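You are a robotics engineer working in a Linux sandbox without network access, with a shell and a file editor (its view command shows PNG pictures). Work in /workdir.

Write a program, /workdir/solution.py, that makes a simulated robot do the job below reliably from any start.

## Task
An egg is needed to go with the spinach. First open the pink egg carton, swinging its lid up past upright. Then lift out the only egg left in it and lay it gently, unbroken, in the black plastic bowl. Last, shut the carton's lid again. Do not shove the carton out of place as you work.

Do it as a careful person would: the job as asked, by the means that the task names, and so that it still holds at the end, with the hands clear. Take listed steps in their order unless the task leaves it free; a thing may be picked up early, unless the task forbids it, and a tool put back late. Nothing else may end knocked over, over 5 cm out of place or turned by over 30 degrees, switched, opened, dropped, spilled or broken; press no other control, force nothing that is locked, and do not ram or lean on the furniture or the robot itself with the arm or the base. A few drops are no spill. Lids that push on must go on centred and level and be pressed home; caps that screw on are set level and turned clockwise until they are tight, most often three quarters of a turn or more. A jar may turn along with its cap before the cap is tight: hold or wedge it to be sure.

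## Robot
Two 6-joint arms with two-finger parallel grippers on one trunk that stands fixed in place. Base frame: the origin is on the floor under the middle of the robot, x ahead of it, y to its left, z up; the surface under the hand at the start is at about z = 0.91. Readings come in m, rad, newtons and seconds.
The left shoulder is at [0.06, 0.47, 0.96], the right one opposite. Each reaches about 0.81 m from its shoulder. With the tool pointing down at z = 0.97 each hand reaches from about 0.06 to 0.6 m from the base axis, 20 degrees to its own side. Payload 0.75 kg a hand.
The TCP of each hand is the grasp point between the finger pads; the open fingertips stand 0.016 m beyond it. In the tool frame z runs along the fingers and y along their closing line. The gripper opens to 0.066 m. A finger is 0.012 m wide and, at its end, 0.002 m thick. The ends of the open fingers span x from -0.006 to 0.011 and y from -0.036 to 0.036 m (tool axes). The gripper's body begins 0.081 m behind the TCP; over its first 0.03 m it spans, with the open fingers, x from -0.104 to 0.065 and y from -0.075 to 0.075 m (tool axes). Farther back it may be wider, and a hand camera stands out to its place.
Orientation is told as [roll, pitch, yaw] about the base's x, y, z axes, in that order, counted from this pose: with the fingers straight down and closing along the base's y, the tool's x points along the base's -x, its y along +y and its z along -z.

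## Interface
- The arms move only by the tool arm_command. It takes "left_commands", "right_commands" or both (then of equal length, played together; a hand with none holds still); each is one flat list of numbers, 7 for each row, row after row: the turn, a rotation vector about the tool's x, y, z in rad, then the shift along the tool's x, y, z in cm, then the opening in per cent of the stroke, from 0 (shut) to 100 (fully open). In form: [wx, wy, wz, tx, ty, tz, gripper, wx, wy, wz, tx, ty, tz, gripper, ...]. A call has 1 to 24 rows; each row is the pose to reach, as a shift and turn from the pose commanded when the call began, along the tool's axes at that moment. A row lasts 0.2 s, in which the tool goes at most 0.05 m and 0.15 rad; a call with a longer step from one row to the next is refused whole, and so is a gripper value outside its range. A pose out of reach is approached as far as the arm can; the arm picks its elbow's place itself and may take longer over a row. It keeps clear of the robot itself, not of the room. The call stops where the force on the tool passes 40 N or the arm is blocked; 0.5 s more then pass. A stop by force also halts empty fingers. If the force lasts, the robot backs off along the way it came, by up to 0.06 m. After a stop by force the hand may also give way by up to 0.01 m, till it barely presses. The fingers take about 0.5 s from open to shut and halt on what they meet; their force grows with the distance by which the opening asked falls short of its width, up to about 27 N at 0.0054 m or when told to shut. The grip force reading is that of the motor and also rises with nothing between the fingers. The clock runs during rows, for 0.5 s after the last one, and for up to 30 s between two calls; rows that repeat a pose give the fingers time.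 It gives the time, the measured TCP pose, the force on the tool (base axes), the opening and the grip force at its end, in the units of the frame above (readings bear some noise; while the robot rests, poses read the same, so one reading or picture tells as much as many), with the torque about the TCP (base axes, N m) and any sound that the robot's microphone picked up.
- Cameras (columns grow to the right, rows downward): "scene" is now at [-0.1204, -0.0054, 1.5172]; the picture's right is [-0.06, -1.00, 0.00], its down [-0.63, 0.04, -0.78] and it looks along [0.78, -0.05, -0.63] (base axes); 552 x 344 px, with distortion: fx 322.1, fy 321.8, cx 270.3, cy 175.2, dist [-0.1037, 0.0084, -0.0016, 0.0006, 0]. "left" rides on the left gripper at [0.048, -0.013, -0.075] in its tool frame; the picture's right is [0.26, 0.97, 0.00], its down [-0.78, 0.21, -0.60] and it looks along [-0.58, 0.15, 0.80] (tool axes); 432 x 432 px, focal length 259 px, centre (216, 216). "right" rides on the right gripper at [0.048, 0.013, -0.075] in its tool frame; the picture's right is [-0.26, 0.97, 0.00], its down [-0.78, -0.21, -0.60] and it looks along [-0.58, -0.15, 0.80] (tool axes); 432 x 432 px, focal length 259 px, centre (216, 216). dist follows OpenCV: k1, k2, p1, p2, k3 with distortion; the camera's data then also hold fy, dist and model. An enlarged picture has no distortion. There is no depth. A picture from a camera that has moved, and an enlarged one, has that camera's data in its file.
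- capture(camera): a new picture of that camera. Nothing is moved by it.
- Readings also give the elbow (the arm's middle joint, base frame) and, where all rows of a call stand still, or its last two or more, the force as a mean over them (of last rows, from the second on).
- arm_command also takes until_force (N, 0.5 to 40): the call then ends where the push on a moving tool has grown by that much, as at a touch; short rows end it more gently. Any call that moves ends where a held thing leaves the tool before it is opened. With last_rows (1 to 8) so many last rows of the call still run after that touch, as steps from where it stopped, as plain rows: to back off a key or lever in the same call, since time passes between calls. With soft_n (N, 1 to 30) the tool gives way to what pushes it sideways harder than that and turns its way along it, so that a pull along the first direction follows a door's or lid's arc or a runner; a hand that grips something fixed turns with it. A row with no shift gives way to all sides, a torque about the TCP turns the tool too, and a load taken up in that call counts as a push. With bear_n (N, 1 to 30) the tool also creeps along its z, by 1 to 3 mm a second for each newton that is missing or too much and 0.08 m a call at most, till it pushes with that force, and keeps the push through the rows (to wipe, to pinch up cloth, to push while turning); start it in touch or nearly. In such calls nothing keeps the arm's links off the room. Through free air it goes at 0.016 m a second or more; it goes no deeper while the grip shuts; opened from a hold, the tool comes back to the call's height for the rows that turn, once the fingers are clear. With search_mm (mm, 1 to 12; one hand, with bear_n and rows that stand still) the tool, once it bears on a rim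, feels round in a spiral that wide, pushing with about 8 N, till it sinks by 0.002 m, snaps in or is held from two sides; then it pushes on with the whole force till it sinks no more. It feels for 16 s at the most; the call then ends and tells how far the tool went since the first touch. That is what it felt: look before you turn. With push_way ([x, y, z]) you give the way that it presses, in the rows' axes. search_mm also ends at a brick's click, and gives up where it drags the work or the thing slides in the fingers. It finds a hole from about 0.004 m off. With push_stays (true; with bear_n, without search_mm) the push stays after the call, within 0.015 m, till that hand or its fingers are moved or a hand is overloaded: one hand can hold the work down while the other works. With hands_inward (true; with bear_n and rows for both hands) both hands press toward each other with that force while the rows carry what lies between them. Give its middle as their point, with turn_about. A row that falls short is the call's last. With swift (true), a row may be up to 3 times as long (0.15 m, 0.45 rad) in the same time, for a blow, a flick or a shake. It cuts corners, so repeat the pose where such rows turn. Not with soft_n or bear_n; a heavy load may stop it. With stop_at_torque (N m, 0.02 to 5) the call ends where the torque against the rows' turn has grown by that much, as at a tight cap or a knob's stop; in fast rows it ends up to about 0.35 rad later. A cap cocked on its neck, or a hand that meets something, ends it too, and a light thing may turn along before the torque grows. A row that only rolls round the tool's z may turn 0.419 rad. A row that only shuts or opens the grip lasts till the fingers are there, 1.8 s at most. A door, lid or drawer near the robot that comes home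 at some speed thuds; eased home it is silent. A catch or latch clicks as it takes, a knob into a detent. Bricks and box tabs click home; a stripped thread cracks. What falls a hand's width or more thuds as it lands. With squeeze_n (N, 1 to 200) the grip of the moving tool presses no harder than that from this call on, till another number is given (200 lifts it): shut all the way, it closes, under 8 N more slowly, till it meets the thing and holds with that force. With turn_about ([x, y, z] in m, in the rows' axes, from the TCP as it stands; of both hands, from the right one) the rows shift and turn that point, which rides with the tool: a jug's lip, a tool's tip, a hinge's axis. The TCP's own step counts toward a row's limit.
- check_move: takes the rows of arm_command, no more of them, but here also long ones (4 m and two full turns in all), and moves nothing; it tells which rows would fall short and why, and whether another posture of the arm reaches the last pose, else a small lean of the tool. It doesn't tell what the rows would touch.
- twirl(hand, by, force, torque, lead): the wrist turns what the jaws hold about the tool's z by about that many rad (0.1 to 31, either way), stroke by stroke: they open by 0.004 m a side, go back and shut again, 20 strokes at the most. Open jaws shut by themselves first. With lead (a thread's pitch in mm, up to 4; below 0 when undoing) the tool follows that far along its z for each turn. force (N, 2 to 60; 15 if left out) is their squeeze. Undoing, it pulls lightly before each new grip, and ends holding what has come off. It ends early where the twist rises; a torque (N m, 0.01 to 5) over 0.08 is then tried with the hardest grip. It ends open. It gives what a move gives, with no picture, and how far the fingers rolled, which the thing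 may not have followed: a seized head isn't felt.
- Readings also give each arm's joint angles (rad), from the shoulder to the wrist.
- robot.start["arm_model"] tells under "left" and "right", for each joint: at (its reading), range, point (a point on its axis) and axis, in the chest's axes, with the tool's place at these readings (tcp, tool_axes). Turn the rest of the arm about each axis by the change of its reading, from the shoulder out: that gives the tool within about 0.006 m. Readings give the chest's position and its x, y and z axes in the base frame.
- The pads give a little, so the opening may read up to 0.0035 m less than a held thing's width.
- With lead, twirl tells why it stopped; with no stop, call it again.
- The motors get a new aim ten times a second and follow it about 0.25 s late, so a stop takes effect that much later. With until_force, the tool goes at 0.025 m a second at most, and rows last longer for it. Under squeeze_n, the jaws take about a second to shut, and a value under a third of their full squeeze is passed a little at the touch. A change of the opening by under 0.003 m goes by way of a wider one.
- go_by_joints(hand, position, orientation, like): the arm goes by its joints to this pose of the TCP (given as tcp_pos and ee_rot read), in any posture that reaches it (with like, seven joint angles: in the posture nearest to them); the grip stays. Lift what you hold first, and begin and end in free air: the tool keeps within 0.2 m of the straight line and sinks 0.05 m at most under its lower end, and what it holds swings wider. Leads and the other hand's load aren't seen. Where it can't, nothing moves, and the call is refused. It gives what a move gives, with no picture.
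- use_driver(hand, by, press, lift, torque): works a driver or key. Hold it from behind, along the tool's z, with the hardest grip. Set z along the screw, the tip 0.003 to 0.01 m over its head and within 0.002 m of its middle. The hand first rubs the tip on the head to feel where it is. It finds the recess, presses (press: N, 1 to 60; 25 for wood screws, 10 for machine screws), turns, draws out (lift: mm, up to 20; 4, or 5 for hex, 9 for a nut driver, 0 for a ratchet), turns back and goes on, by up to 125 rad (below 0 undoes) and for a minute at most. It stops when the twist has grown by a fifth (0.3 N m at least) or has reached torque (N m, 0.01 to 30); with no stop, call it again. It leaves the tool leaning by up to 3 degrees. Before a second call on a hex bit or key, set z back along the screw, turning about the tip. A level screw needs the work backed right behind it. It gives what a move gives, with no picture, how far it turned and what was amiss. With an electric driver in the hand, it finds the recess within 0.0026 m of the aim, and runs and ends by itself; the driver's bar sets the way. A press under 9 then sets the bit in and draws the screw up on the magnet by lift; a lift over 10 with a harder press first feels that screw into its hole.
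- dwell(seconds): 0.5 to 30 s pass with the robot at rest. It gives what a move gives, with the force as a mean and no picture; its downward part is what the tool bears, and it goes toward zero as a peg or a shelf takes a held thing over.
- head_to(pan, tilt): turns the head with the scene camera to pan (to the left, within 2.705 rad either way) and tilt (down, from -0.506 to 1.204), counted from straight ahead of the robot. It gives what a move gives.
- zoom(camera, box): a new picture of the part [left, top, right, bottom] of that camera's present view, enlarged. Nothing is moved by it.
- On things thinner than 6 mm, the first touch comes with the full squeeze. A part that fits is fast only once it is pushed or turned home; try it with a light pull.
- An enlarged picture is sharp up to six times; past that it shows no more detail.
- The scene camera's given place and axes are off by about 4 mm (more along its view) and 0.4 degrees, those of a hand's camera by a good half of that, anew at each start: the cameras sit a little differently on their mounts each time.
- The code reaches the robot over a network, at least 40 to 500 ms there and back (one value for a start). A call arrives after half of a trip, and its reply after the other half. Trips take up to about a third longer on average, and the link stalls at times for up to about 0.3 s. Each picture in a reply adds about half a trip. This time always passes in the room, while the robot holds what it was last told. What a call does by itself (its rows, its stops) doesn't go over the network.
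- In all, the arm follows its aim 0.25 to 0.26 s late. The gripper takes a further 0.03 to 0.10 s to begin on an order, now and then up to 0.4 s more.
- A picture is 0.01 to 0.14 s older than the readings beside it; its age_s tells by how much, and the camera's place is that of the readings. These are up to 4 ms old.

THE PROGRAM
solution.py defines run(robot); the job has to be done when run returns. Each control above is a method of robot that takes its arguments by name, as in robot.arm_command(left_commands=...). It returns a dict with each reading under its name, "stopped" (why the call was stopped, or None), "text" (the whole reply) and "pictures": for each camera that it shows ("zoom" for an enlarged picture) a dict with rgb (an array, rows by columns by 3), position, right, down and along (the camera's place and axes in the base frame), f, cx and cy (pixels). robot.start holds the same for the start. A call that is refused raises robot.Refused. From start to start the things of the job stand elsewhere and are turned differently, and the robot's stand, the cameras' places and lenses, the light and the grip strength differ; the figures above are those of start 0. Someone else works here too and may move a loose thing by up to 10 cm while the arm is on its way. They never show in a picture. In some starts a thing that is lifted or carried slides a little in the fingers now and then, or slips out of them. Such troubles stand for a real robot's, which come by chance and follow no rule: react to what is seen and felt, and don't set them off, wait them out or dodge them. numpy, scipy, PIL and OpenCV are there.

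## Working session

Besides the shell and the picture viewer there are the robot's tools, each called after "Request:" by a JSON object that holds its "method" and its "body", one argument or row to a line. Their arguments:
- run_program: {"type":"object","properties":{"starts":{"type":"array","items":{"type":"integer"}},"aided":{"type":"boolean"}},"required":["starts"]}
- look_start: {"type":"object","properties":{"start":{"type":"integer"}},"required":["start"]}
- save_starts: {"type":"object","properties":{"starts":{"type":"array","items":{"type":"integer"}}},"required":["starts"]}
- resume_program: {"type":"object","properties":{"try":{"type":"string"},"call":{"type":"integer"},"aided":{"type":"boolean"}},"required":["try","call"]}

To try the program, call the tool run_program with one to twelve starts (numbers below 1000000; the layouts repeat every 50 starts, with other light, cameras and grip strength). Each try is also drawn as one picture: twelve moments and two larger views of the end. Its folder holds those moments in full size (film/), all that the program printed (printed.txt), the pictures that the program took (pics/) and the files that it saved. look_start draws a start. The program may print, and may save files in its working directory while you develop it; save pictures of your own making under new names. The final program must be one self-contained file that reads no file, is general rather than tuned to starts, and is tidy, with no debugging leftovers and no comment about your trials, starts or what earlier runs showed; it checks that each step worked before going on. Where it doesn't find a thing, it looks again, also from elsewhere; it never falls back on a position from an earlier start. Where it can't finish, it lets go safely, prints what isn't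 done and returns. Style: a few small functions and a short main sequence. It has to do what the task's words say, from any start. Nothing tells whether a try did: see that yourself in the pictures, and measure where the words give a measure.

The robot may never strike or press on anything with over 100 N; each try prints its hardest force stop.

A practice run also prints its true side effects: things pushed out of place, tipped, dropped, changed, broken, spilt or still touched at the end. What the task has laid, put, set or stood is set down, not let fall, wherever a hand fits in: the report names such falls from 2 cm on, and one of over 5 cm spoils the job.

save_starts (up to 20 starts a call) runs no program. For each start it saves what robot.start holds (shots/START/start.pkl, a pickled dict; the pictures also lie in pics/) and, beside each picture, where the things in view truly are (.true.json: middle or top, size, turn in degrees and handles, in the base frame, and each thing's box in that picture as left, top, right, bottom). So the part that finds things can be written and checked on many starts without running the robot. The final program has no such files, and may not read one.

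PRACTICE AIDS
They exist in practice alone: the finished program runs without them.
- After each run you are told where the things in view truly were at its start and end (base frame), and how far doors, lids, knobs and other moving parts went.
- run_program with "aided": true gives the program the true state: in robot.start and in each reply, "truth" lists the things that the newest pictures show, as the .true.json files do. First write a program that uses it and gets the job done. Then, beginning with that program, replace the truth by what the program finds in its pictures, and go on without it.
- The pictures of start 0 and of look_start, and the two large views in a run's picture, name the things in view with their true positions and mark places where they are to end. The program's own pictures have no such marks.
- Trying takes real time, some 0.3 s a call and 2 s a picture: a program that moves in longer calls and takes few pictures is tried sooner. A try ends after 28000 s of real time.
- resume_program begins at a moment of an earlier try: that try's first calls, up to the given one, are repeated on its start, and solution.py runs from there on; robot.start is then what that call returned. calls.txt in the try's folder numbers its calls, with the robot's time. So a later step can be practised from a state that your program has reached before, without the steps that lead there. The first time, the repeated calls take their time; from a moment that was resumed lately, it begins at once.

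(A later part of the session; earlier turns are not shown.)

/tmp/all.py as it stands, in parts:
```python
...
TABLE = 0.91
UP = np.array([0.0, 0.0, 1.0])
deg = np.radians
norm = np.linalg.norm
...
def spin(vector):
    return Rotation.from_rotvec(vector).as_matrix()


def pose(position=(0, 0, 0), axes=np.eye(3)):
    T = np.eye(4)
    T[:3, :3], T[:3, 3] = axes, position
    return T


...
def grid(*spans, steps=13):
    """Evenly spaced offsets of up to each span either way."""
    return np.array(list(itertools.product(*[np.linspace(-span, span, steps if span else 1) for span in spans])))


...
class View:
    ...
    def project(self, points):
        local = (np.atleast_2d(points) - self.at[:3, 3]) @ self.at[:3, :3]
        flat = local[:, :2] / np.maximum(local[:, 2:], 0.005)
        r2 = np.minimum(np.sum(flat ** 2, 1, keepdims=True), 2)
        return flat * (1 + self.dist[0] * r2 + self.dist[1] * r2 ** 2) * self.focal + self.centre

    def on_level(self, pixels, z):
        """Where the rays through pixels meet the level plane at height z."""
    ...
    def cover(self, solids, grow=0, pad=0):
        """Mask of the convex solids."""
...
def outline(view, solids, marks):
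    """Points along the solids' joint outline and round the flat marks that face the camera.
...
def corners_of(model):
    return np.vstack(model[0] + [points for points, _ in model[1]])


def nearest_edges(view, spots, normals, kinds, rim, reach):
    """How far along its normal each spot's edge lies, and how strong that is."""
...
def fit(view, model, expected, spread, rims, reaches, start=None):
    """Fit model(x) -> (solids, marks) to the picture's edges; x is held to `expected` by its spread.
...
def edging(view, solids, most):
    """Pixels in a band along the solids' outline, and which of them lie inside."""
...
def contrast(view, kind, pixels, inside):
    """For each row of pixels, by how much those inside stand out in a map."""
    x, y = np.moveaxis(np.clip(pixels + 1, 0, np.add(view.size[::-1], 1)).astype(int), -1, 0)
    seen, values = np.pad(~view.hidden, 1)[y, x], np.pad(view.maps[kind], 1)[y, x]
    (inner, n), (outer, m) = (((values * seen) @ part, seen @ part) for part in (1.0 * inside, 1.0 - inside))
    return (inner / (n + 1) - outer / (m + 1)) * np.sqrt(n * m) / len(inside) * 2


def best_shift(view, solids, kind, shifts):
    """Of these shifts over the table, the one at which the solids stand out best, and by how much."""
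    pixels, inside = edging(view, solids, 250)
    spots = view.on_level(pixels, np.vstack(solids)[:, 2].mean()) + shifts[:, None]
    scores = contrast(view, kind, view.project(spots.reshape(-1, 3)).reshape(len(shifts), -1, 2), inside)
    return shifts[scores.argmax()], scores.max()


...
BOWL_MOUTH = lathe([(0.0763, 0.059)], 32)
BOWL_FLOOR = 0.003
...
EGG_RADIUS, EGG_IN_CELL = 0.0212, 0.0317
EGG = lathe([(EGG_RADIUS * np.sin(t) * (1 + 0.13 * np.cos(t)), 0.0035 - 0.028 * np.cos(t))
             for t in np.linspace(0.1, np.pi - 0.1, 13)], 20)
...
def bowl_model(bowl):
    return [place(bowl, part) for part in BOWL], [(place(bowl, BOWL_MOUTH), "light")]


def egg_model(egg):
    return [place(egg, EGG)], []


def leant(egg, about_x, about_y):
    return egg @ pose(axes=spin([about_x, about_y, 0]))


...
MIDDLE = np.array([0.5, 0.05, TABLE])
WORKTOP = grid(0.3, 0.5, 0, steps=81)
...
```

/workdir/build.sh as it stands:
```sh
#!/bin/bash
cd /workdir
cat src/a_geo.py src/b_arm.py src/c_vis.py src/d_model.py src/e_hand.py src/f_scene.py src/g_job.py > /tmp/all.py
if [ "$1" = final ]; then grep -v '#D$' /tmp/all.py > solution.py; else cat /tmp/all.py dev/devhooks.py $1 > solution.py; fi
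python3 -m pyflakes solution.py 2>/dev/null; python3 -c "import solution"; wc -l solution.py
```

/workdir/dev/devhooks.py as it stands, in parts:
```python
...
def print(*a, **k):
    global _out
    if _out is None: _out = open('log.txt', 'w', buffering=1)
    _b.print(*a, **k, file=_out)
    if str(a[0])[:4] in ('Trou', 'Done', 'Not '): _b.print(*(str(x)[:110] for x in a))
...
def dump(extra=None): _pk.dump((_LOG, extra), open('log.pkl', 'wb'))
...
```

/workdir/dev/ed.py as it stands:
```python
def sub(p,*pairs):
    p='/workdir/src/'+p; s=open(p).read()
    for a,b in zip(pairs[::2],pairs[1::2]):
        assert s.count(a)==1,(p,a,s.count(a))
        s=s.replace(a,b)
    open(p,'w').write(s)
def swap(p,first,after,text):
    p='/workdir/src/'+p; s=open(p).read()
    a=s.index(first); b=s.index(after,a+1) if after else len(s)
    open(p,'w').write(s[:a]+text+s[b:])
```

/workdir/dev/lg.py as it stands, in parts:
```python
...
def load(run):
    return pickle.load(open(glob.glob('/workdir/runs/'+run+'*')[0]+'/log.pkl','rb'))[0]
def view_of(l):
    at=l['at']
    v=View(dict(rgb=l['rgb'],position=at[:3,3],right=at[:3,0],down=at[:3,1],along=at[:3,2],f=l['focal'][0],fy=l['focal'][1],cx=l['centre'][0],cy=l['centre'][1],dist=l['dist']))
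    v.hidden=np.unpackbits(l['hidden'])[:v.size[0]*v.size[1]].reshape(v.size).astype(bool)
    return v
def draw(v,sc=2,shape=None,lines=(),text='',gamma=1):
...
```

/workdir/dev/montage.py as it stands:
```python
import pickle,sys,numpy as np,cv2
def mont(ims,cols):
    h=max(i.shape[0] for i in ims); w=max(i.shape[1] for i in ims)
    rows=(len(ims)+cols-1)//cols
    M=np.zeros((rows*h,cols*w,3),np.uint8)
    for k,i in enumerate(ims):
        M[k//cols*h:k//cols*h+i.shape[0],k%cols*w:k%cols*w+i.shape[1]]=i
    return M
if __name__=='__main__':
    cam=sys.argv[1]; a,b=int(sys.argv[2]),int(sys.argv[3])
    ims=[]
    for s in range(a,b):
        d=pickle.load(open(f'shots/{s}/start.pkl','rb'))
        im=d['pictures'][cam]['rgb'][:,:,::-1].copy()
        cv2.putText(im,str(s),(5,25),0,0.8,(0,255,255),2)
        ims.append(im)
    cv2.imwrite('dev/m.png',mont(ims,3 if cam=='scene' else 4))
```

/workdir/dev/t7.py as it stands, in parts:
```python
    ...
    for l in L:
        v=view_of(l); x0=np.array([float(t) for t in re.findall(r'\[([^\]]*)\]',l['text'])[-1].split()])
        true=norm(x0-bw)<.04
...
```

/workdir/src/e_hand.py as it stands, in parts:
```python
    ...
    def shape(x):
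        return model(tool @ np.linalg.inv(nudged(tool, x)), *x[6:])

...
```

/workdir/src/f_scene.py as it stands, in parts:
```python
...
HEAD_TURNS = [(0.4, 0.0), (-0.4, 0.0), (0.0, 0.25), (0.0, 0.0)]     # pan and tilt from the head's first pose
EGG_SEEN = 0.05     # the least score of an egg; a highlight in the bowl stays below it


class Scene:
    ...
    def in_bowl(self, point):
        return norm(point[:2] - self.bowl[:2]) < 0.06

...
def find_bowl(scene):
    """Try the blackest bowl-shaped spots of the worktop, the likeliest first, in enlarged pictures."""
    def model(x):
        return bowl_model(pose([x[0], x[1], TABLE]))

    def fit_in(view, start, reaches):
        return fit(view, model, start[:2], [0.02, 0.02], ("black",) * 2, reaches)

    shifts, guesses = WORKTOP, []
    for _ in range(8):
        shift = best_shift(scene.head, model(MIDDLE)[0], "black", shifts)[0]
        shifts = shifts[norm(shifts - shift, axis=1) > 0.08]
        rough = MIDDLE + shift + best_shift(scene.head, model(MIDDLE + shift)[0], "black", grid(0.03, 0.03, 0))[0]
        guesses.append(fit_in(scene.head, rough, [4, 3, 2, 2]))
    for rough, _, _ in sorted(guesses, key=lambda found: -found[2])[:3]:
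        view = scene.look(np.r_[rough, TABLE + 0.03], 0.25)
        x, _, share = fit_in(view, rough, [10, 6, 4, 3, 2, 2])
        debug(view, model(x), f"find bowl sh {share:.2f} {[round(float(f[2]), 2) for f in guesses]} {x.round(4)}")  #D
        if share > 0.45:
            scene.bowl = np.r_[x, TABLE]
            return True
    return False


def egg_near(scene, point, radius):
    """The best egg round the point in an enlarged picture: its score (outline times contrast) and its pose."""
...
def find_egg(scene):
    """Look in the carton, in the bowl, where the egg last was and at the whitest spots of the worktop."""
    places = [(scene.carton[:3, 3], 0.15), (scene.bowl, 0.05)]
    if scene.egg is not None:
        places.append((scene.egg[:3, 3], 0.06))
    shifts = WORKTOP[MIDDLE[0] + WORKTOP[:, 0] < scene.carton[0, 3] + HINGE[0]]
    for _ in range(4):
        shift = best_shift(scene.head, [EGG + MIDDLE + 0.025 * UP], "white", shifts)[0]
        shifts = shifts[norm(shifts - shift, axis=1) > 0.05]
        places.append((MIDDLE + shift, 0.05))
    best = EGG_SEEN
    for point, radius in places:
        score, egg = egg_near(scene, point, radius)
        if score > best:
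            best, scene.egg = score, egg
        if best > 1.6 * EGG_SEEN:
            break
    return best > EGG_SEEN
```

View /workdir/dev/m.png

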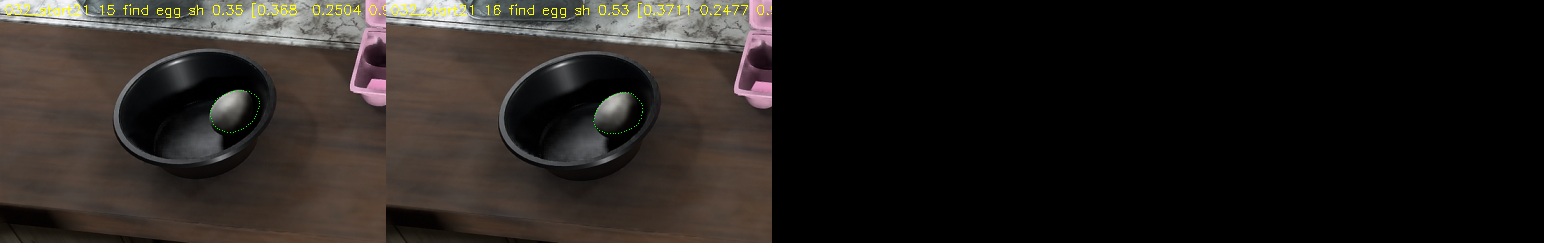

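```bash
cd /workdir && cat > dev/eb.py <<'EOF'
from lg import *
import re,os
from multiprocessing import Pool
def scores(view,bowl):
    view.hidden |= view.cover(bowl_model(pose(bowl))[0]) & ~view.cover([BOWL_MOUTH * [0.95, 0.95, 1] + bowl])
    out=[]
    g=gaussian_filter(view.rgb[...,1],0.6); r=view.rgb[...,0]
    red=gaussian_filter(r-view.rgb[...,1],0.7)/(gaussian_filter(r,0.7)+25)
    view.maps['root']=np.sqrt(g)/31-np.abs(red)
    view.maps['log']=np.log(g+10)/6-np.abs(red)
    point=np.r_[bowl[:2],TABLE+0.03]
    for kind in ('white','root','log'):
        spot = point + best_shift(view, [EGG + point], kind, grid(.05, .05, 0, steps=71))[0]
        expected = np.r_[view.on_level(view.project(spot), TABLE + EGG_RADIUS+BOWL_FLOOR)[0], 0, 0]
        def fit_from(axes):
            x, _, share = fit(view, lambda x: egg_model(leant(pose(x[:3], axes), *x[3:])), expected,[0.01, 0.01, 0.002, 0.2, 0.1], (kind,) * 2, [6, 4, 3, 2, 2])
            return share + 0.1 * axes[2, 2], leant(pose(x[:3], axes), *x[3:])
        lying = [spin(turn * UP) @ spin([0, np.pi / 2, 0]) for turn in deg(np.arange(0, 360, 45))]
        share, egg = max(map(fit_from, lying), key=lambda f: f[0])
        out.append((share,contrast(view, kind, *edging(view, egg_model(egg)[0], 250))))
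    return out
def one(d):
    try: L=pickle.load(open(d+'/log.pkl','rb'))[0]
    except Exception: return []
    res=[]; fb=[k for k,l in enumerate(L) if l['text'].startswith('find bowl')]
    lay=[k for k,l in enumerate(L) if l['text'].startswith('bowl ')]
    if not lay or not fb: return []
    for k in (fb[0],fb[-1]):
        t=L[k]['text']
        if float(t.split()[3])<0.45: continue
        xy=np.array(re.findall(r'\[([^\]]*)\]',t)[-1].split(),float)[:2]
        res.append((os.path.basename(d),k,k>lay[-1],scores(view_of(L[k]),np.r_[xy,TABLE])))
    return res
ds=sorted(d for d in glob.glob('/workdir/runs/0*') if int(os.path.basename(d)[:3])>=22)
with Pool(os.cpu_count()) as p: R=sum(p.map(one,ds),[])
pickle.dump(R,open('/workdir/dev/eb.pkl','wb'))
for j,kind in enumerate(('white','root','log')):
    for full in (True,False):
        v=sorted((r[3][j][0]*r[3][j][1],r[3][j][0],r[3][j][1],r[0],r[1]) for r in R if r[2]==full)
        print(kind,full,len(v),[(round(a*10,2),round(b,2),round(c*10,2),n,k) for a,b,c,n,k in [tuple(map(lambda z: z.item() if hasattr(z,'item') else z,x)) for x in (v[:5] if full else v[-5:])]])
EOF
cd dev && nproc && time OMP_NUM_THREADS=1 python3 eb.py
```

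```text
2
white True 66 [(0.36, 0.54, 0.67, '036_start18014', 17), (0.43, 0.54, 0.81, '032_start21', 13), (0.57, 0.59, 0.96, '038_start36030', 17), (0.61, 0.65, 0.93, '032_start7322', 15), (0.71, 0.71, 1.0, '029_start155', 15)]
white False 66 [(0.29, 0.63, 0.46, '029_start67', 6), (0.3, 0.62, 0.49, '038_start35024', 1), (0.39, 0.68, 0.57, '033_start110018', 6), (0.46, 0.78, 0.59, '036_start13008', 1), (0.64, 1.0, 0.64, '032_start8387', 6)]
root True 66 [(0.3, 0.49, 0.62, '032_start21', 13), (0.44, 0.56, 0.78, '022_start58', 20), (0.68, 0.55, 1.24, '033_start40004', 15), (0.71, 0.79, 0.89, '038_start36030', 17), (0.76, 0.59, 1.29, '032_start1028', 15)]
root False 66 [(0.35, 0.79, 0.44, '033_start40004', 6), (0.36, 0.5, 0.72, '033_start110018', 6), (0.36, 0.52, 0.7, '033_start30003', 6), (0.38, 0.68, 0.55, '024_start67', 6), (0.53, 0.79, 0.67, '036_start13008', 1)]
log True 66 [(0.42, 0.49, 0.86, '032_start21', 13), (0.62, 0.6, 1.04, '024_start114', 15), (0.69, 0.62, 1.1, '022_start58', 20), (0.79, 0.61, 1.3, '036_start13008', 17), (0.86, 0.61, 1.42, '032_start1028', 15)]
log False 66 [(0.44, 0.65, 0.68, '034_start86', 6), (0.44, 0.48, 0.91, '033_start80009', 6), (0.49, 0.77, 0.63, '032_start2079', 6), (0.53, 0.58, 0.91, '029_start158', 6), (0.7, 0.67, 1.05, '036_start13008', 1)]
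real	0m36.275s
user	1m1.790s
sys	0m4.824s
```

```bash
cd /workdir/dev && cat > /tmp/v.py <<'EOF'
import sys; sys.path.insert(0,'/workdir/dev')
from lg import *
ims=[]
for n,k in [('036_start18014',17),('032_start21',13),('038_start36030',17),('032_start7322',15),('022_start58',20),('024_start114',15),('032_start8387',6),('036_start13008',1),('033_start110018',6),('038_start35024',1),('029_start158',6),('032_start2079',6)]:
    l=load(n)[k]; v=view_of(l)
    im=draw(v,1,text=f'{n} {k}')
    h,w=im.shape[:2]
    ims.append(cv2.resize(im[h//5:h*4//5,w//4:w*3//4],None,fx=1.3,fy=1.3))
cv2.imwrite('/workdir/dev/m.png',mont(ims,4))
EOF
python3 /tmp/v.py
```

```text
(no output)
```

View /workdir/dev/m.png

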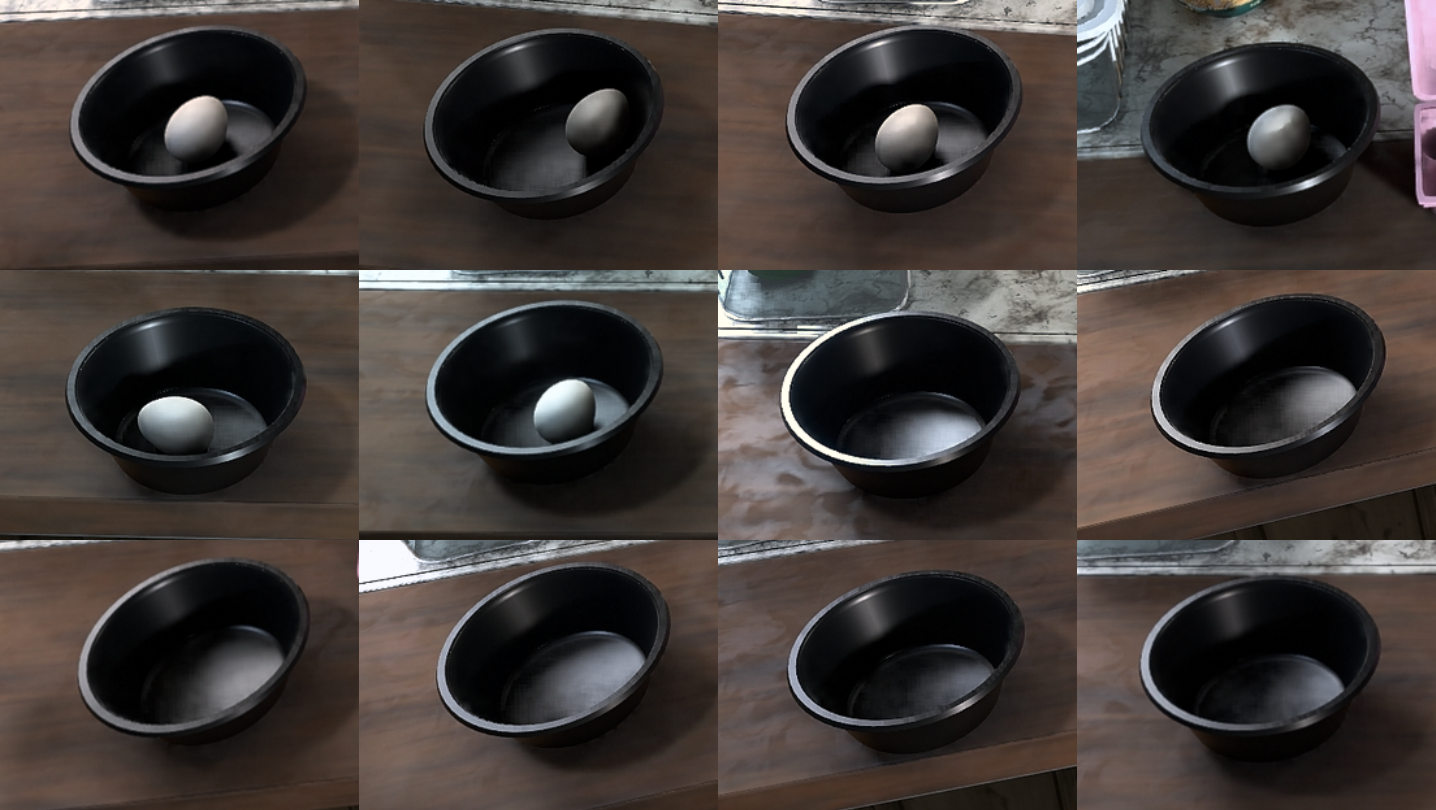

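```bash
cd /workdir && cat > dev/eb2.py <<'EOF'
from lg import *
import re,os
from multiprocessing import Pool
def scores(view,bowl):
    full=view.hidden.copy()
    view.hidden |= view.cover(bowl_model(pose(bowl))[0]) & ~view.cover([BOWL_MOUTH * [0.95, 0.95, 1] + bowl])
    out={}
    g=gaussian_filter(view.rgb[...,1],0.6); r=view.rgb[...,0]
    view.maps['root']=np.sqrt(g)/31
    view.maps['log']=np.log(g+10)/6
    point=np.r_[bowl[:2],TABLE+0.03]
    for kind in ('white','light','root','log'):
        spot = point + best_shift(view, [EGG + point], kind, grid(.05, .05, 0, steps=71))[0]
        expected = np.r_[view.on_level(view.project(spot), TABLE + EGG_RADIUS+BOWL_FLOOR)[0], 0, 0]
        def fit_from(axes):
            x, _, share = fit(view, lambda x: egg_model(leant(pose(x[:3], axes), *x[3:])), expected,[0.01, 0.01, 0.002, 0.2, 0.1], (kind,) * 2, [6, 4, 3, 2, 2])
            return share + 0.1 * axes[2, 2], leant(pose(x[:3], axes), *x[3:])
        lying = [spin(turn * UP) @ spin([0, np.pi / 2, 0]) for turn in deg(np.arange(0, 360, 45))]
        share, egg = max(map(fit_from, lying+[np.eye(3)]), key=lambda f: f[0])
        c=contrast(view, kind, *edging(view, egg_model(egg)[0], 250))
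        m=view.cover(egg_model(egg)[0]); vis=1-view.hidden[m].mean()
        b,n,k=outline(view,*egg_model(egg)); sp=view.project(b@corners_of(egg_model(egg)))
        miss,st=nearest_edges(view,sp,n,k,kind,2) if len(b) else (np.zeros(1),np.zeros(1))
        out[kind]=dict(share=share,c=c,vis=vis,med=np.median(st),q3=np.percentile(st,30),n=len(b),d=norm(egg[:2,3]-bowl[:2]))
    return out
def one(d):
    try: L=pickle.load(open(d+'/log.pkl','rb'))[0]
    except Exception: return []
    res=[]; fb=[k for k,l in enumerate(L) if l['text'].startswith('find bowl')]
    lay=[k for k,l in enumerate(L) if l['text'].startswith('bowl ')]
    if not lay or not fb: return []
    for k in (fb[0],fb[-1]):
        t=L[k]['text']
        if float(t.split()[3])<0.45: continue
        xy=np.array(re.findall(r'\[([^\]]*)\]',t)[-1].split(),float)[:2]
        res.append((os.path.basename(d),k,k>lay[-1],scores(view_of(L[k]),np.r_[xy,TABLE])))
    return res
ds=sorted(d for d in glob.glob('/workdir/runs/0*') if int(os.path.basename(d)[:3])>=22)
with Pool(os.cpu_count()) as p: R=sum(p.map(one,ds),[])
pickle.dump(R,open('/workdir/dev/eb.pkl','wb'))
EOF
cat > dev/eb3.py <<'EOF'
import pickle,numpy as np
R=pickle.load(open('/workdir/dev/eb.pkl','rb'))
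for kind in ('white','light','root','log'):
  for name,f in dict(sc=lambda d:d['share']*d['c'],c=lambda d:d['c'],share=lambda d:d['share'],scv=lambda d:d['share']*d['c']*d['vis']**2,med=lambda d:d['med'],sv=lambda d:d['share']*d['vis']**2,smed=lambda d:d['share']*d['med']).items():
    t=np.sort([f(r[3][kind]) for r in R if r[2]]); e=np.sort([f(r[3][kind]) for r in R if not r[2]])
    print(kind,name,(t[:4]*10).round(2),(e[-4:]*10).round(2),round(t[0]/e[-1],2))
print(np.sort([r[3]['log']['d'] for r in R if r[2]])[-5:], np.sort([r[3]['log']['d'] for r in R if not r[2]]).round(3))
EOF
cd dev && time OMP_NUM_THREADS=1 python3 eb2.py && python3 eb3.py
```

```text
white sc [0.36 0.43 0.57 0.6 ] [0.34 0.39 0.46 0.7 ] 0.52
white c [0.67 0.81 0.84 0.93] [0.58 0.58 0.59 0.67] 1.01
white share [4.88 5.37 5.38 5.5 ] [ 7.65  7.83  9.42 10.44] 0.47
white scv [0.36 0.43 0.51 0.53] [0.19 0.19 0.19 0.21] 1.7
white med [0.3  0.31 0.34 0.35] [0.37 0.37 0.39 0.39] 0.76
white sv [4.55 4.77 4.88 5.21] [4.38 4.42 4.65 4.79] 0.95
white smed [0.18 0.19 0.19 0.19] [0.25 0.29 0.29 0.4 ] 0.46
light sc [0.34 0.37 0.46 0.61] [0.27 0.28 0.43 0.5 ] 0.67
light c [0.72 0.72 0.81 1.02] [0.53 0.54 0.57 0.62] 1.16
light share [4.15 5.1  5.31 5.38] [ 7.78  7.84  8.1  10.  ] 0.41
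light scv [0.34 0.37 0.46 0.57] [0.19 0.21 0.23 0.25] 1.36
light med [0.18 0.26 0.28 0.29] [0.31 0.32 0.4  0.42] 0.42
light sv [4.15 4.75 4.91 4.96] [4.03 4.03 4.04 4.23] 0.98
light smed [0.07 0.13 0.15 0.19] [0.22 0.24 0.25 0.42] 0.17
root sc [0.45 0.47 0.67 0.68] [0.35 0.36 0.38 0.39] 1.14
root c [0.75 0.77 0.98 1.05] [0.77 0.79 0.81 0.87] 0.86
root share [5.64 5.86 6.26 6.36] [6.5  6.82 7.32 7.89] 0.71
root scv [0.43 0.47 0.55 0.64] [0.3  0.31 0.32 0.35] 1.23
root med [0.31 0.4  0.51 0.56] [0.56 0.57 0.67 0.78] 0.4
root sv [4.41 5.54 5.64 5.64] [4.35 4.36 5.1  5.22] 0.84
root smed [0.18 0.27 0.29 0.41] [0.29 0.32 0.35 0.36] 0.5
log sc [0.53 0.75 0.76 0.79] [0.53 0.57 0.57 0.61] 0.87
log c [0.74 1.09 1.13 1.18] [0.98 1.01 1.01 1.07] 0.69
log share [6.05 6.1  6.15 6.25] [7.08 7.36 7.36 8.  ] 0.76
log scv [0.53 0.6  0.75 0.75] [0.42 0.43 0.49 0.51] 1.03
log med [0.38 0.62 0.65 0.94] [0.72 0.74 0.81 0.99] 0.38
log sv [4.52 5.86 5.95 6.04] [4.47 4.63 4.79 4.87] 0.93
log smed [0.27 0.38 0.4  0.63] [0.48 0.49 0.52 0.54] 0.5
[0.02885093 0.02915604 0.02985721 0.03262534 0.04007703] [0.019 0.02  0.02  0.022 0.023 0.027 0.027 0.029 0.029 0.029 0.03  0.03
 0.03  0.03  0.03  0.03  0.031 0.031 0.031 0.031 0.031 0.031 0.032 0.032
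 0.032 0.032 0.032 0.032 0.032 0.032 0.032 0.032 0.033 0.033 0.033 0.033
 0.033 0.033 0.033 0.033 0.034 0.034 0.034 0.034 0.034 0.034 0.034 0.034
 0.034 0.035 0.035 0.035 0.035 0.036 0.036 0.036 0.036 0.036 0.036 0.037
 0.037 0.037 0.038 0.039 0.039 0.041]
real	0m44.960s
user	1m21.463s
sys	0m4.628s
```

```bash
cd /workdir && python3 - <<'EOF'
import sys; sys.path.insert(0,'dev')
from ed import *
sub('f_scene.py','''EGG_SEEN = 0.05     # the least score of an egg; a highlight in the bowl stays below it
''','''EGG_SEEN = 0.05     # the least score of an egg
''')
sub('f_scene.py','''    """Look in the carton, in the bowl, where the egg last was and at the whitest spots of the worktop."""
    places = [(scene.carton[:3, 3], 0.15), (scene.bowl, 0.05)]
    if scene.egg is not None:
        places.append((scene.egg[:3, 3], 0.06))
''','''    """Look where the egg last was, in the carton, in the bowl and at the whitest spots of the worktop.

    The bowl shades an egg, and its bare floor glares like one: a find there counts more if the egg was let go in it.
    """
    places, bowl_weight = [(scene.carton[:3, 3], 0.15), (scene.bowl, 0.05)], 0.7
    if scene.egg is not None:
        places.insert(0, (scene.egg[:3, 3], 0.06))
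        if scene.in_bowl(scene.egg[:3, 3]):
            bowl_weight = 1.8
''')
sub('f_scene.py','''        score, egg = egg_near(scene, point, radius)
''','''        score, egg = egg_near(scene, point, radius)
        if scene.in_bowl(egg[:3, 3]):
            score *= bowl_weight
''')
EOF
sed -n '/^def find_egg/,$p' src/f_scene.py
cat > /tmp/v.py <<'EOF'
import sys; sys.path.insert(0,'/workdir/dev')
from lg import *
import os,re
rows=[]
for d in sorted(glob.glob('/workdir/runs/0*')):
    if int(os.path.basename(d)[:3])<32: continue
    try: L=pickle.load(open(d+'/log.pkl','rb'))[0]
    except Exception: continue
    for k,l in enumerate(L):
        if l['text'].startswith('find bowl'): rows.append((float(l['text'].split()[3]),os.path.basename(d),k,l))
rows.sort(key=lambda r:r[0])
ims=[]
for s,n,k,l in rows[:12]:
    print(n,k,l['text'])
    im=l['rgb'][:,:,::-1].copy()
    im=cv2.resize(im,None,fx=2,fy=2,interpolation=cv2.INTER_CUBIC)
    for u in l['spots'][::2]: cv2.circle(im,tuple((u*2).astype(int)),1,(0,255,0),-1)
    h,w=im.shape[:2]
    im=im[h//5:h*4//5,w//4:w*3//4]; im=cv2.resize(im,None,fx=.7,fy=.7,interpolation=cv2.INTER_AREA)
    cv2.putText(im,f'{n} {k} {s}',(4,14),0,0.45,(0,255,255),1); ims.append(im)
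cv2.imwrite('/workdir/dev/m.png',mont(ims,4))
print(np.percentile([r[0] for r in rows],[5,10,25,50]))
EOF
cd dev; python3 /tmp/v.py
```

```text
def find_egg(scene):
    """Look where the egg last was, in the carton, in the bowl and at the whitest spots of the worktop.

    The bowl shades an egg, and its bare floor glares like one: a find there counts more if the egg was let go in it.
    """
    places, bowl_weight = [(scene.carton[:3, 3], 0.15), (scene.bowl, 0.05)], 0.7
    if scene.egg is not None:
        places.insert(0, (scene.egg[:3, 3], 0.06))
        if scene.in_bowl(scene.egg[:3, 3]):
            bowl_weight = 1.8
    shifts = WORKTOP[MIDDLE[0] + WORKTOP[:, 0] < scene.carton[0, 3] + HINGE[0]]
    for _ in range(4):
        shift = best_shift(scene.head, [EGG + MIDDLE + 0.025 * UP], "white", shifts)[0]
        shifts = shifts[norm(shifts - shift, axis=1) > 0.05]
        places.append((MIDDLE + shift, 0.05))
    best = EGG_SEEN
    for point, radius in places:
        score, egg = egg_near(scene, point, radius)
        if scene.in_bowl(egg[:3, 3]):
            score *= bowl_weight
        if score > best:
            best, scene.egg = score, egg
        if best > 1.6 * EGG_SEEN:
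            break
    return best > EGG_SEEN


035_start86 15 find bowl sh 0.26 [0.57, 0.59, 0.25, 0.29, 0.31, 0.37, 0.2, 0.38] [ 0.5398 -0.4451]
036_start136 6 find bowl sh 0.47 [0.53, 0.26, 0.24, 0.2, 0.17, 0.5, 0.25, 0.26] [ 0.3369 -0.0467]
036_start136 8 find bowl sh 0.48 [0.54, 0.28, 0.3, 0.24, 0.19, 0.39, 0.24, 0.29] [ 0.3368 -0.0466]
036_start136 15 find bowl sh 0.48 [0.63, 0.29, 0.27, 0.22, 0.21, 0.29, 0.3, 0.44] [ 0.3367 -0.0464]
032_start8387 15 find bowl sh 0.49 [0.82, 0.28, 0.28, 0.22, 0.28, 0.32, 0.38, 0.34] [0.4932 0.1845]
032_start8387 6 find bowl sh 0.50 [0.8, 0.3, 0.34, 0.23, 0.29, 0.26, 0.43, 0.31] [0.493  0.1845]
036_start136 1 find bowl sh 0.50 [0.53, 0.25, 0.18, 0.24, 0.16, 0.29, 0.28, 0.42] [ 0.3368 -0.0467]
037_start23028 6 find bowl sh 0.53 [0.65, 0.27, 0.17, 0.22, 0.33, 0.18, 0.11, 0.33] [0.5083 0.1749]
035_start86 6 find bowl sh 0.54 [0.6, 0.3, 0.26, 0.15, 0.09, 0.28, 0.29, 0.27] [ 0.3514 -0.0462]
034_start86 17 find bowl sh 0.55 [0.61, 0.22, 0.21, 0.19, 0.48, 0.28, 0.36, 0.31] [ 0.3548 -0.2203]
037_start23028 1 find bowl sh 0.55 [0.67, 0.24, 0.18, 0.15, 0.34, 0.28, 0.15, 0.4] [0.5083 0.1748]
037_start23028 8 find bowl sh 0.55 [0.72, 0.25, 0.17, 0.19, 0.41, 0.2, 0.09, 0.34] [0.5082 0.1749]
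[0.545 0.58  0.665 0.72 ]
```

View /workdir/dev/m.png

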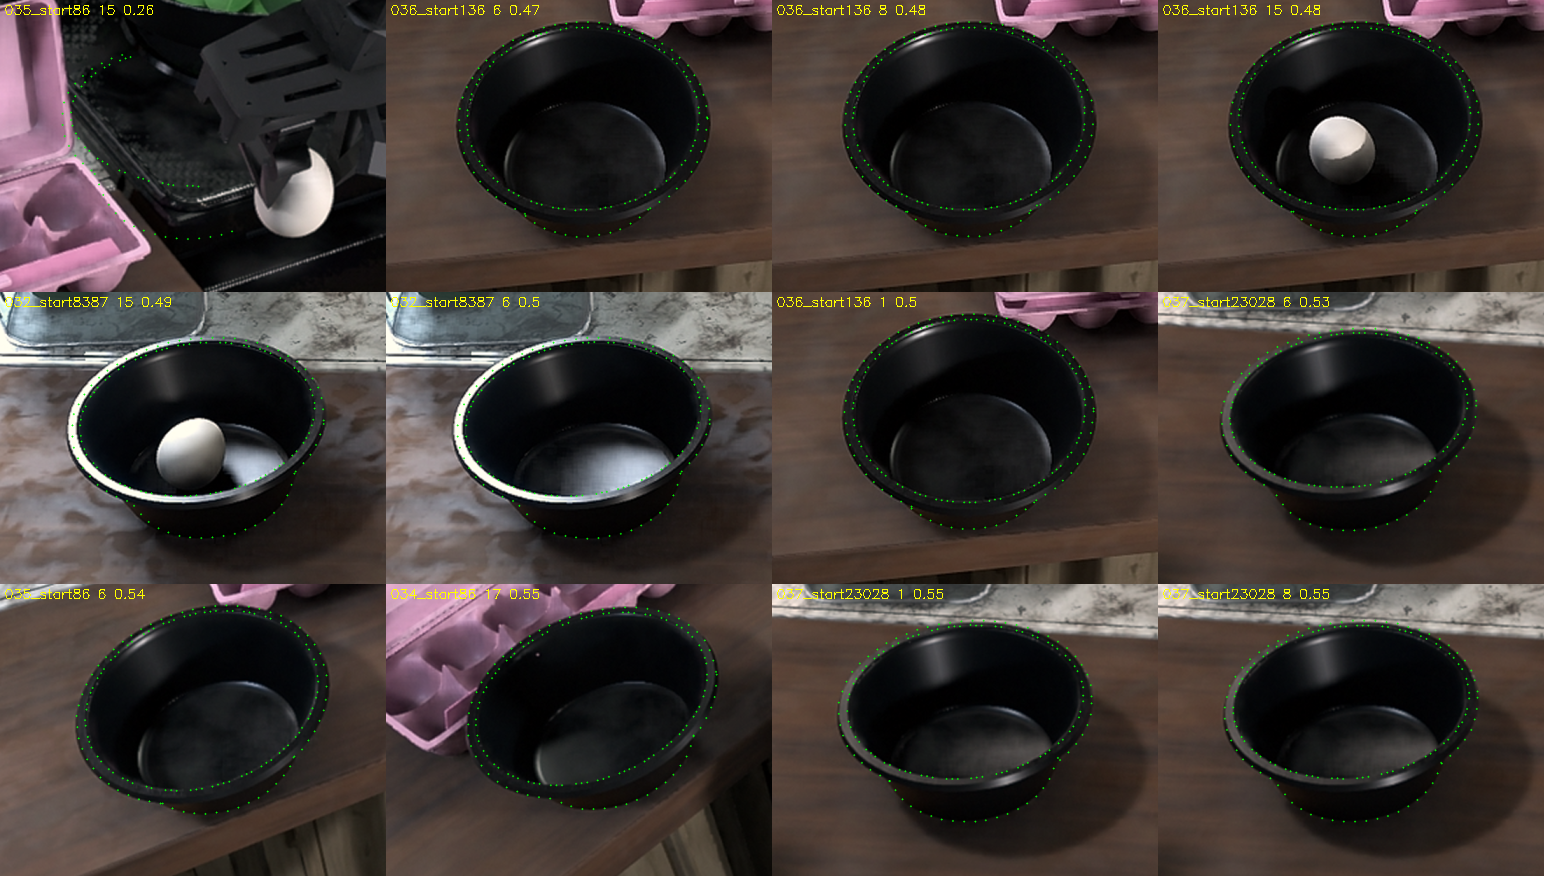

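```bash
cd /workdir && cat > dev/fb.py <<'EOF'
from lg import *
import re,os
from multiprocessing import Pool
def variants(view,xy):
    g=gaussian_filter(view.rgb.mean(2),0.6)
    view.maps['root']=np.sqrt(g)/31
    view.maps['log']=np.log(g+10)/6
    out={}
    for name,mark,rim in (('A','light','black'),('root','root','black'),('log','log','black'),('none',None,'black'),('rootdrab','root','drab'),('logdrab','log','drab')):
        def model(x):
            b=pose([x[0],x[1],TABLE]); s,m=bowl_model(b)
            return s,[(m[0][0],mark)] if mark else []
        x,_,sh=fit(view,model,xy,[.02,.02],('black',rim),[10,6,4,3,2,2])
        out[name]=(sh,x)
    return out
def one(d):
    try: L=pickle.load(open(d+'/log.pkl','rb'))[0]
    except Exception: return []
    res=[]; fb=[k for k,l in enumerate(L) if l['text'].startswith('find bowl') and float(l['text'].split()[3])>.45]
    if not fb: return []
    xys=[]
    for k in (fb[0],fb[-1]):
        t=L[k]['text']
        xy=np.array(re.findall(r'\[([^\]]*)\]',t)[-1].split(),float)[:2]; xys.append(xy)
        res.append((os.path.basename(d),k,True,variants(view_of(L[k]),xy)))
    fc=[k for k,l in enumerate(L) if l['text'].startswith('find carton')]
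    for k in (fc[0],fb[0]):
        v=view_of(L[k]); sh=WORKTOP
        px=v.project(MIDDLE+sh+0.03*UP); m=35
        sh=sh[(px[:,0]>m)&(px[:,1]>m)&(px[:,0]<v.size[1]-m)&(px[:,1]<v.size[0]-m)&(norm((MIDDLE+sh)[:,:2]-xys[0],axis=1)>0.1)&(norm((MIDDLE+sh)[:,:2]-xys[1],axis=1)>0.1)]
        c=np.r_[v.on_level(v.centre*0+np.array(v.size[::-1])/2,TABLE)[0]]
        for _ in range(2):
            s=best_shift(v,bowl_model(pose(c))[0],'black',sh+MIDDLE-c)[0]+c-MIDDLE
            sh=sh[norm(sh-s,axis=1)>0.08]
            res.append((os.path.basename(d),k,False,variants(v,(MIDDLE+s)[:2])))
    return res
ds=sorted(d for d in glob.glob('/workdir/runs/0*') if int(os.path.basename(d)[:3])>=22)
with Pool(os.cpu_count()) as p: R=sum(p.map(one,ds),[])
for name in R[0][3]:
    t=np.sort([r[3][name][0] for r in R if r[2]]); e=np.sort([r[3][name][0] for r in R if not r[2]])
    print(name,len(t),t[:6].round(2),np.median(t).round(2),len(e),e[-6:].round(2),np.median(e).round(2), 'dx',np.percentile([1000*norm(r[3][name][1]-r[3]['A'][1]) for r in R if r[2]],[50,100]).round(1))
EOF
cd dev && time OMP_NUM_THREADS=1 python3 fb.py
```

```text
A 138 [0.5  0.5  0.5  0.51 0.51 0.53] 0.72 276 [0.29 0.3  0.3  0.31 0.32 0.34] 0.16 dx [0. 0.]
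root 138 [0.49 0.5  0.53 0.53 0.53 0.53] 0.71 276 [0.26 0.27 0.29 0.3  0.33 0.33] 0.16 dx [0.1 0.5]
log 138 [0.5  0.52 0.54 0.55 0.55 0.56] 0.71 276 [0.27 0.27 0.27 0.28 0.29 0.31] 0.16 dx [0.2 0.7]
none 138 [0.14 0.24 0.26 0.26 0.29 0.29] 0.72 276 [0.29 0.3  0.31 0.31 0.31 0.33] 0.17 dx [0.5 2.9]
rootdrab 138 [0.45 0.46 0.51 0.51 0.53 0.53] 0.74 276 [0.25 0.26 0.26 0.26 0.28 0.28] 0.14 dx [0.1 0.6]
logdrab 138 [0.46 0.47 0.53 0.54 0.54 0.55] 0.74 276 [0.25 0.26 0.26 0.27 0.28 0.29] 0.14 dx [0.2 0.7]
real	0m22.961s
user	0m42.024s
sys	0m1.551s
```

```bash
cd /workdir && python3 - <<'EOF'
import sys; sys.path.insert(0,'dev')
from ed import *
sub('f_scene.py','''EGG_SEEN = 0.05     # the least score of an egg
''','''BOWL_SEEN = 0.39    # the least share of the bowl's outline that has to show
EGG_SEEN = 0.05     # the least score of an egg
''')
sub('f_scene.py','''    for rough, _, _ in sorted(guesses, key=lambda found: -found[2])[:3]:
''','''    best = BOWL_SEEN
    for rough, _, _ in sorted(guesses, key=lambda found: -found[2])[:3]:
''')
sub('f_scene.py','''        if share > 0.45:
            scene.bowl = np.r_[x, TABLE]
            return True
    return False
''','''        if share > best:
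            best, scene.bowl = share, np.r_[x, TABLE]
        if best > 1.3 * BOWL_SEEN:
            break
    return best > BOWL_SEEN
''')
EOF
./build.sh && sed -n '/^def find_bowl/,/^def egg_near/p' solution.py; cat dev/su.py; grep -h "find egg" runs/03[2-8]*/log.txt | awk '{print $5}' | sort -n | head -30 | tr '\n' ' '
```

```text
1155 solution.py
def find_bowl(scene):
    """Try the blackest bowl-shaped spots of the worktop, the likeliest first, in enlarged pictures."""
    def model(x):
        return bowl_model(pose([x[0], x[1], TABLE]))

    def fit_in(view, start, reaches):
        return fit(view, model, start[:2], [0.02, 0.02], ("black",) * 2, reaches)

    shifts, guesses = WORKTOP, []
    for _ in range(8):
        shift = best_shift(scene.head, model(MIDDLE)[0], "black", shifts)[0]
        shifts = shifts[norm(shifts - shift, axis=1) > 0.08]
        rough = MIDDLE + shift + best_shift(scene.head, model(MIDDLE + shift)[0], "black", grid(0.03, 0.03, 0))[0]
        guesses.append(fit_in(scene.head, rough, [4, 3, 2, 2]))
    best = BOWL_SEEN
    for rough, _, _ in sorted(guesses, key=lambda found: -found[2])[:3]:
        view = scene.look(np.r_[rough, TABLE + 0.03], 0.25)
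        x, _, share = fit_in(view, rough, [10, 6, 4, 3, 2, 2])
        debug(view, model(x), f"find bowl sh {share:.2f} {[round(float(f[2]), 2) for f in guesses]} {x.round(4)}")  #D
        if share > best:
            best, scene.bowl = share, np.r_[x, TABLE]
        if best > 1.3 * BOWL_SEEN:
            break
    return best > BOWL_SEEN


def egg_near(scene, point, radius):
import sys,glob,re,numpy as np
for d in sorted(sum((glob.glob('/workdir/runs/'+r+'*') for r in sys.argv[1].split(',')),[])):
    try: L=open(d+'/log.txt').read().splitlines()
    except Exception: continue
    T='\n'.join(L); o=[d.split('/')[-1]]
    ct=[(l.split()[0],np.array(eval(m.group(1)))) for l in L if (m:=re.search(r'ct (\[.*?\])',l))]
    if ct:
        o.append('ct '+' '.join(f"{n[:4]}{(p-ct[0][1])[0]*1000:+.0f},{(p-ct[0][1])[1]*1000:+.0f}" for n,p in ct if n in('opened','gripped','pinched','turned','pressed')))
    o.append('lid '+' '.join(m[1] for m in re.findall(r'(opened|pinched|clear|pressed) .*?lid (\S+)',T)))
    o.append('gap '+' '.join(re.findall(r'gripped .*?gap (\S+)',T)))
    o.append('F%d str%.3f'%(max(map(int,re.findall(r' F (\d+)',T)),default=0),max(map(float,re.findall(r' str (\S+)',T)),default=0)))
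    o.append('ease '+' '.join(a[0][0]+a[1] for a in re.findall(r'plan .*? (left|right) (\S+)',T)))
    for n in ('carton','egg','bowl'): o.append(n[0]+'%s'%min(re.findall(n+r' (?:left|right) sh (\S+)',T),default='-'))
    o.append('fc%s fb%s fe%s'%(min(re.findall(r'find carton sh (\S+)',T),default='-'),min(re.findall(r'find bowl sh (\S+)',T),default='-'),'/'.join(re.findall(r'find egg sh (\S+)',T)[:8])))
    z=[re.search(r'egg \[.*?, .*?, (.*?)\] (\d+)',L[k-1]) for k,l in enumerate(L) if 'released' in l]
    o.append('lay '+' '.join(m.group(1)+'@'+m.group(2) for m in z if m))
    print(' | '.join(o))
0.03 0.03 0.04 0.05 0.05 0.06 0.06 0.07 0.08 0.08 0.08 0.09 0.09 0.09 0.09 0.10 0.10 0.10 0.10 0.11 0.11 0.12 0.12 0.12 0.12 0.12 0.13 0.13 0.13 0.13 
```

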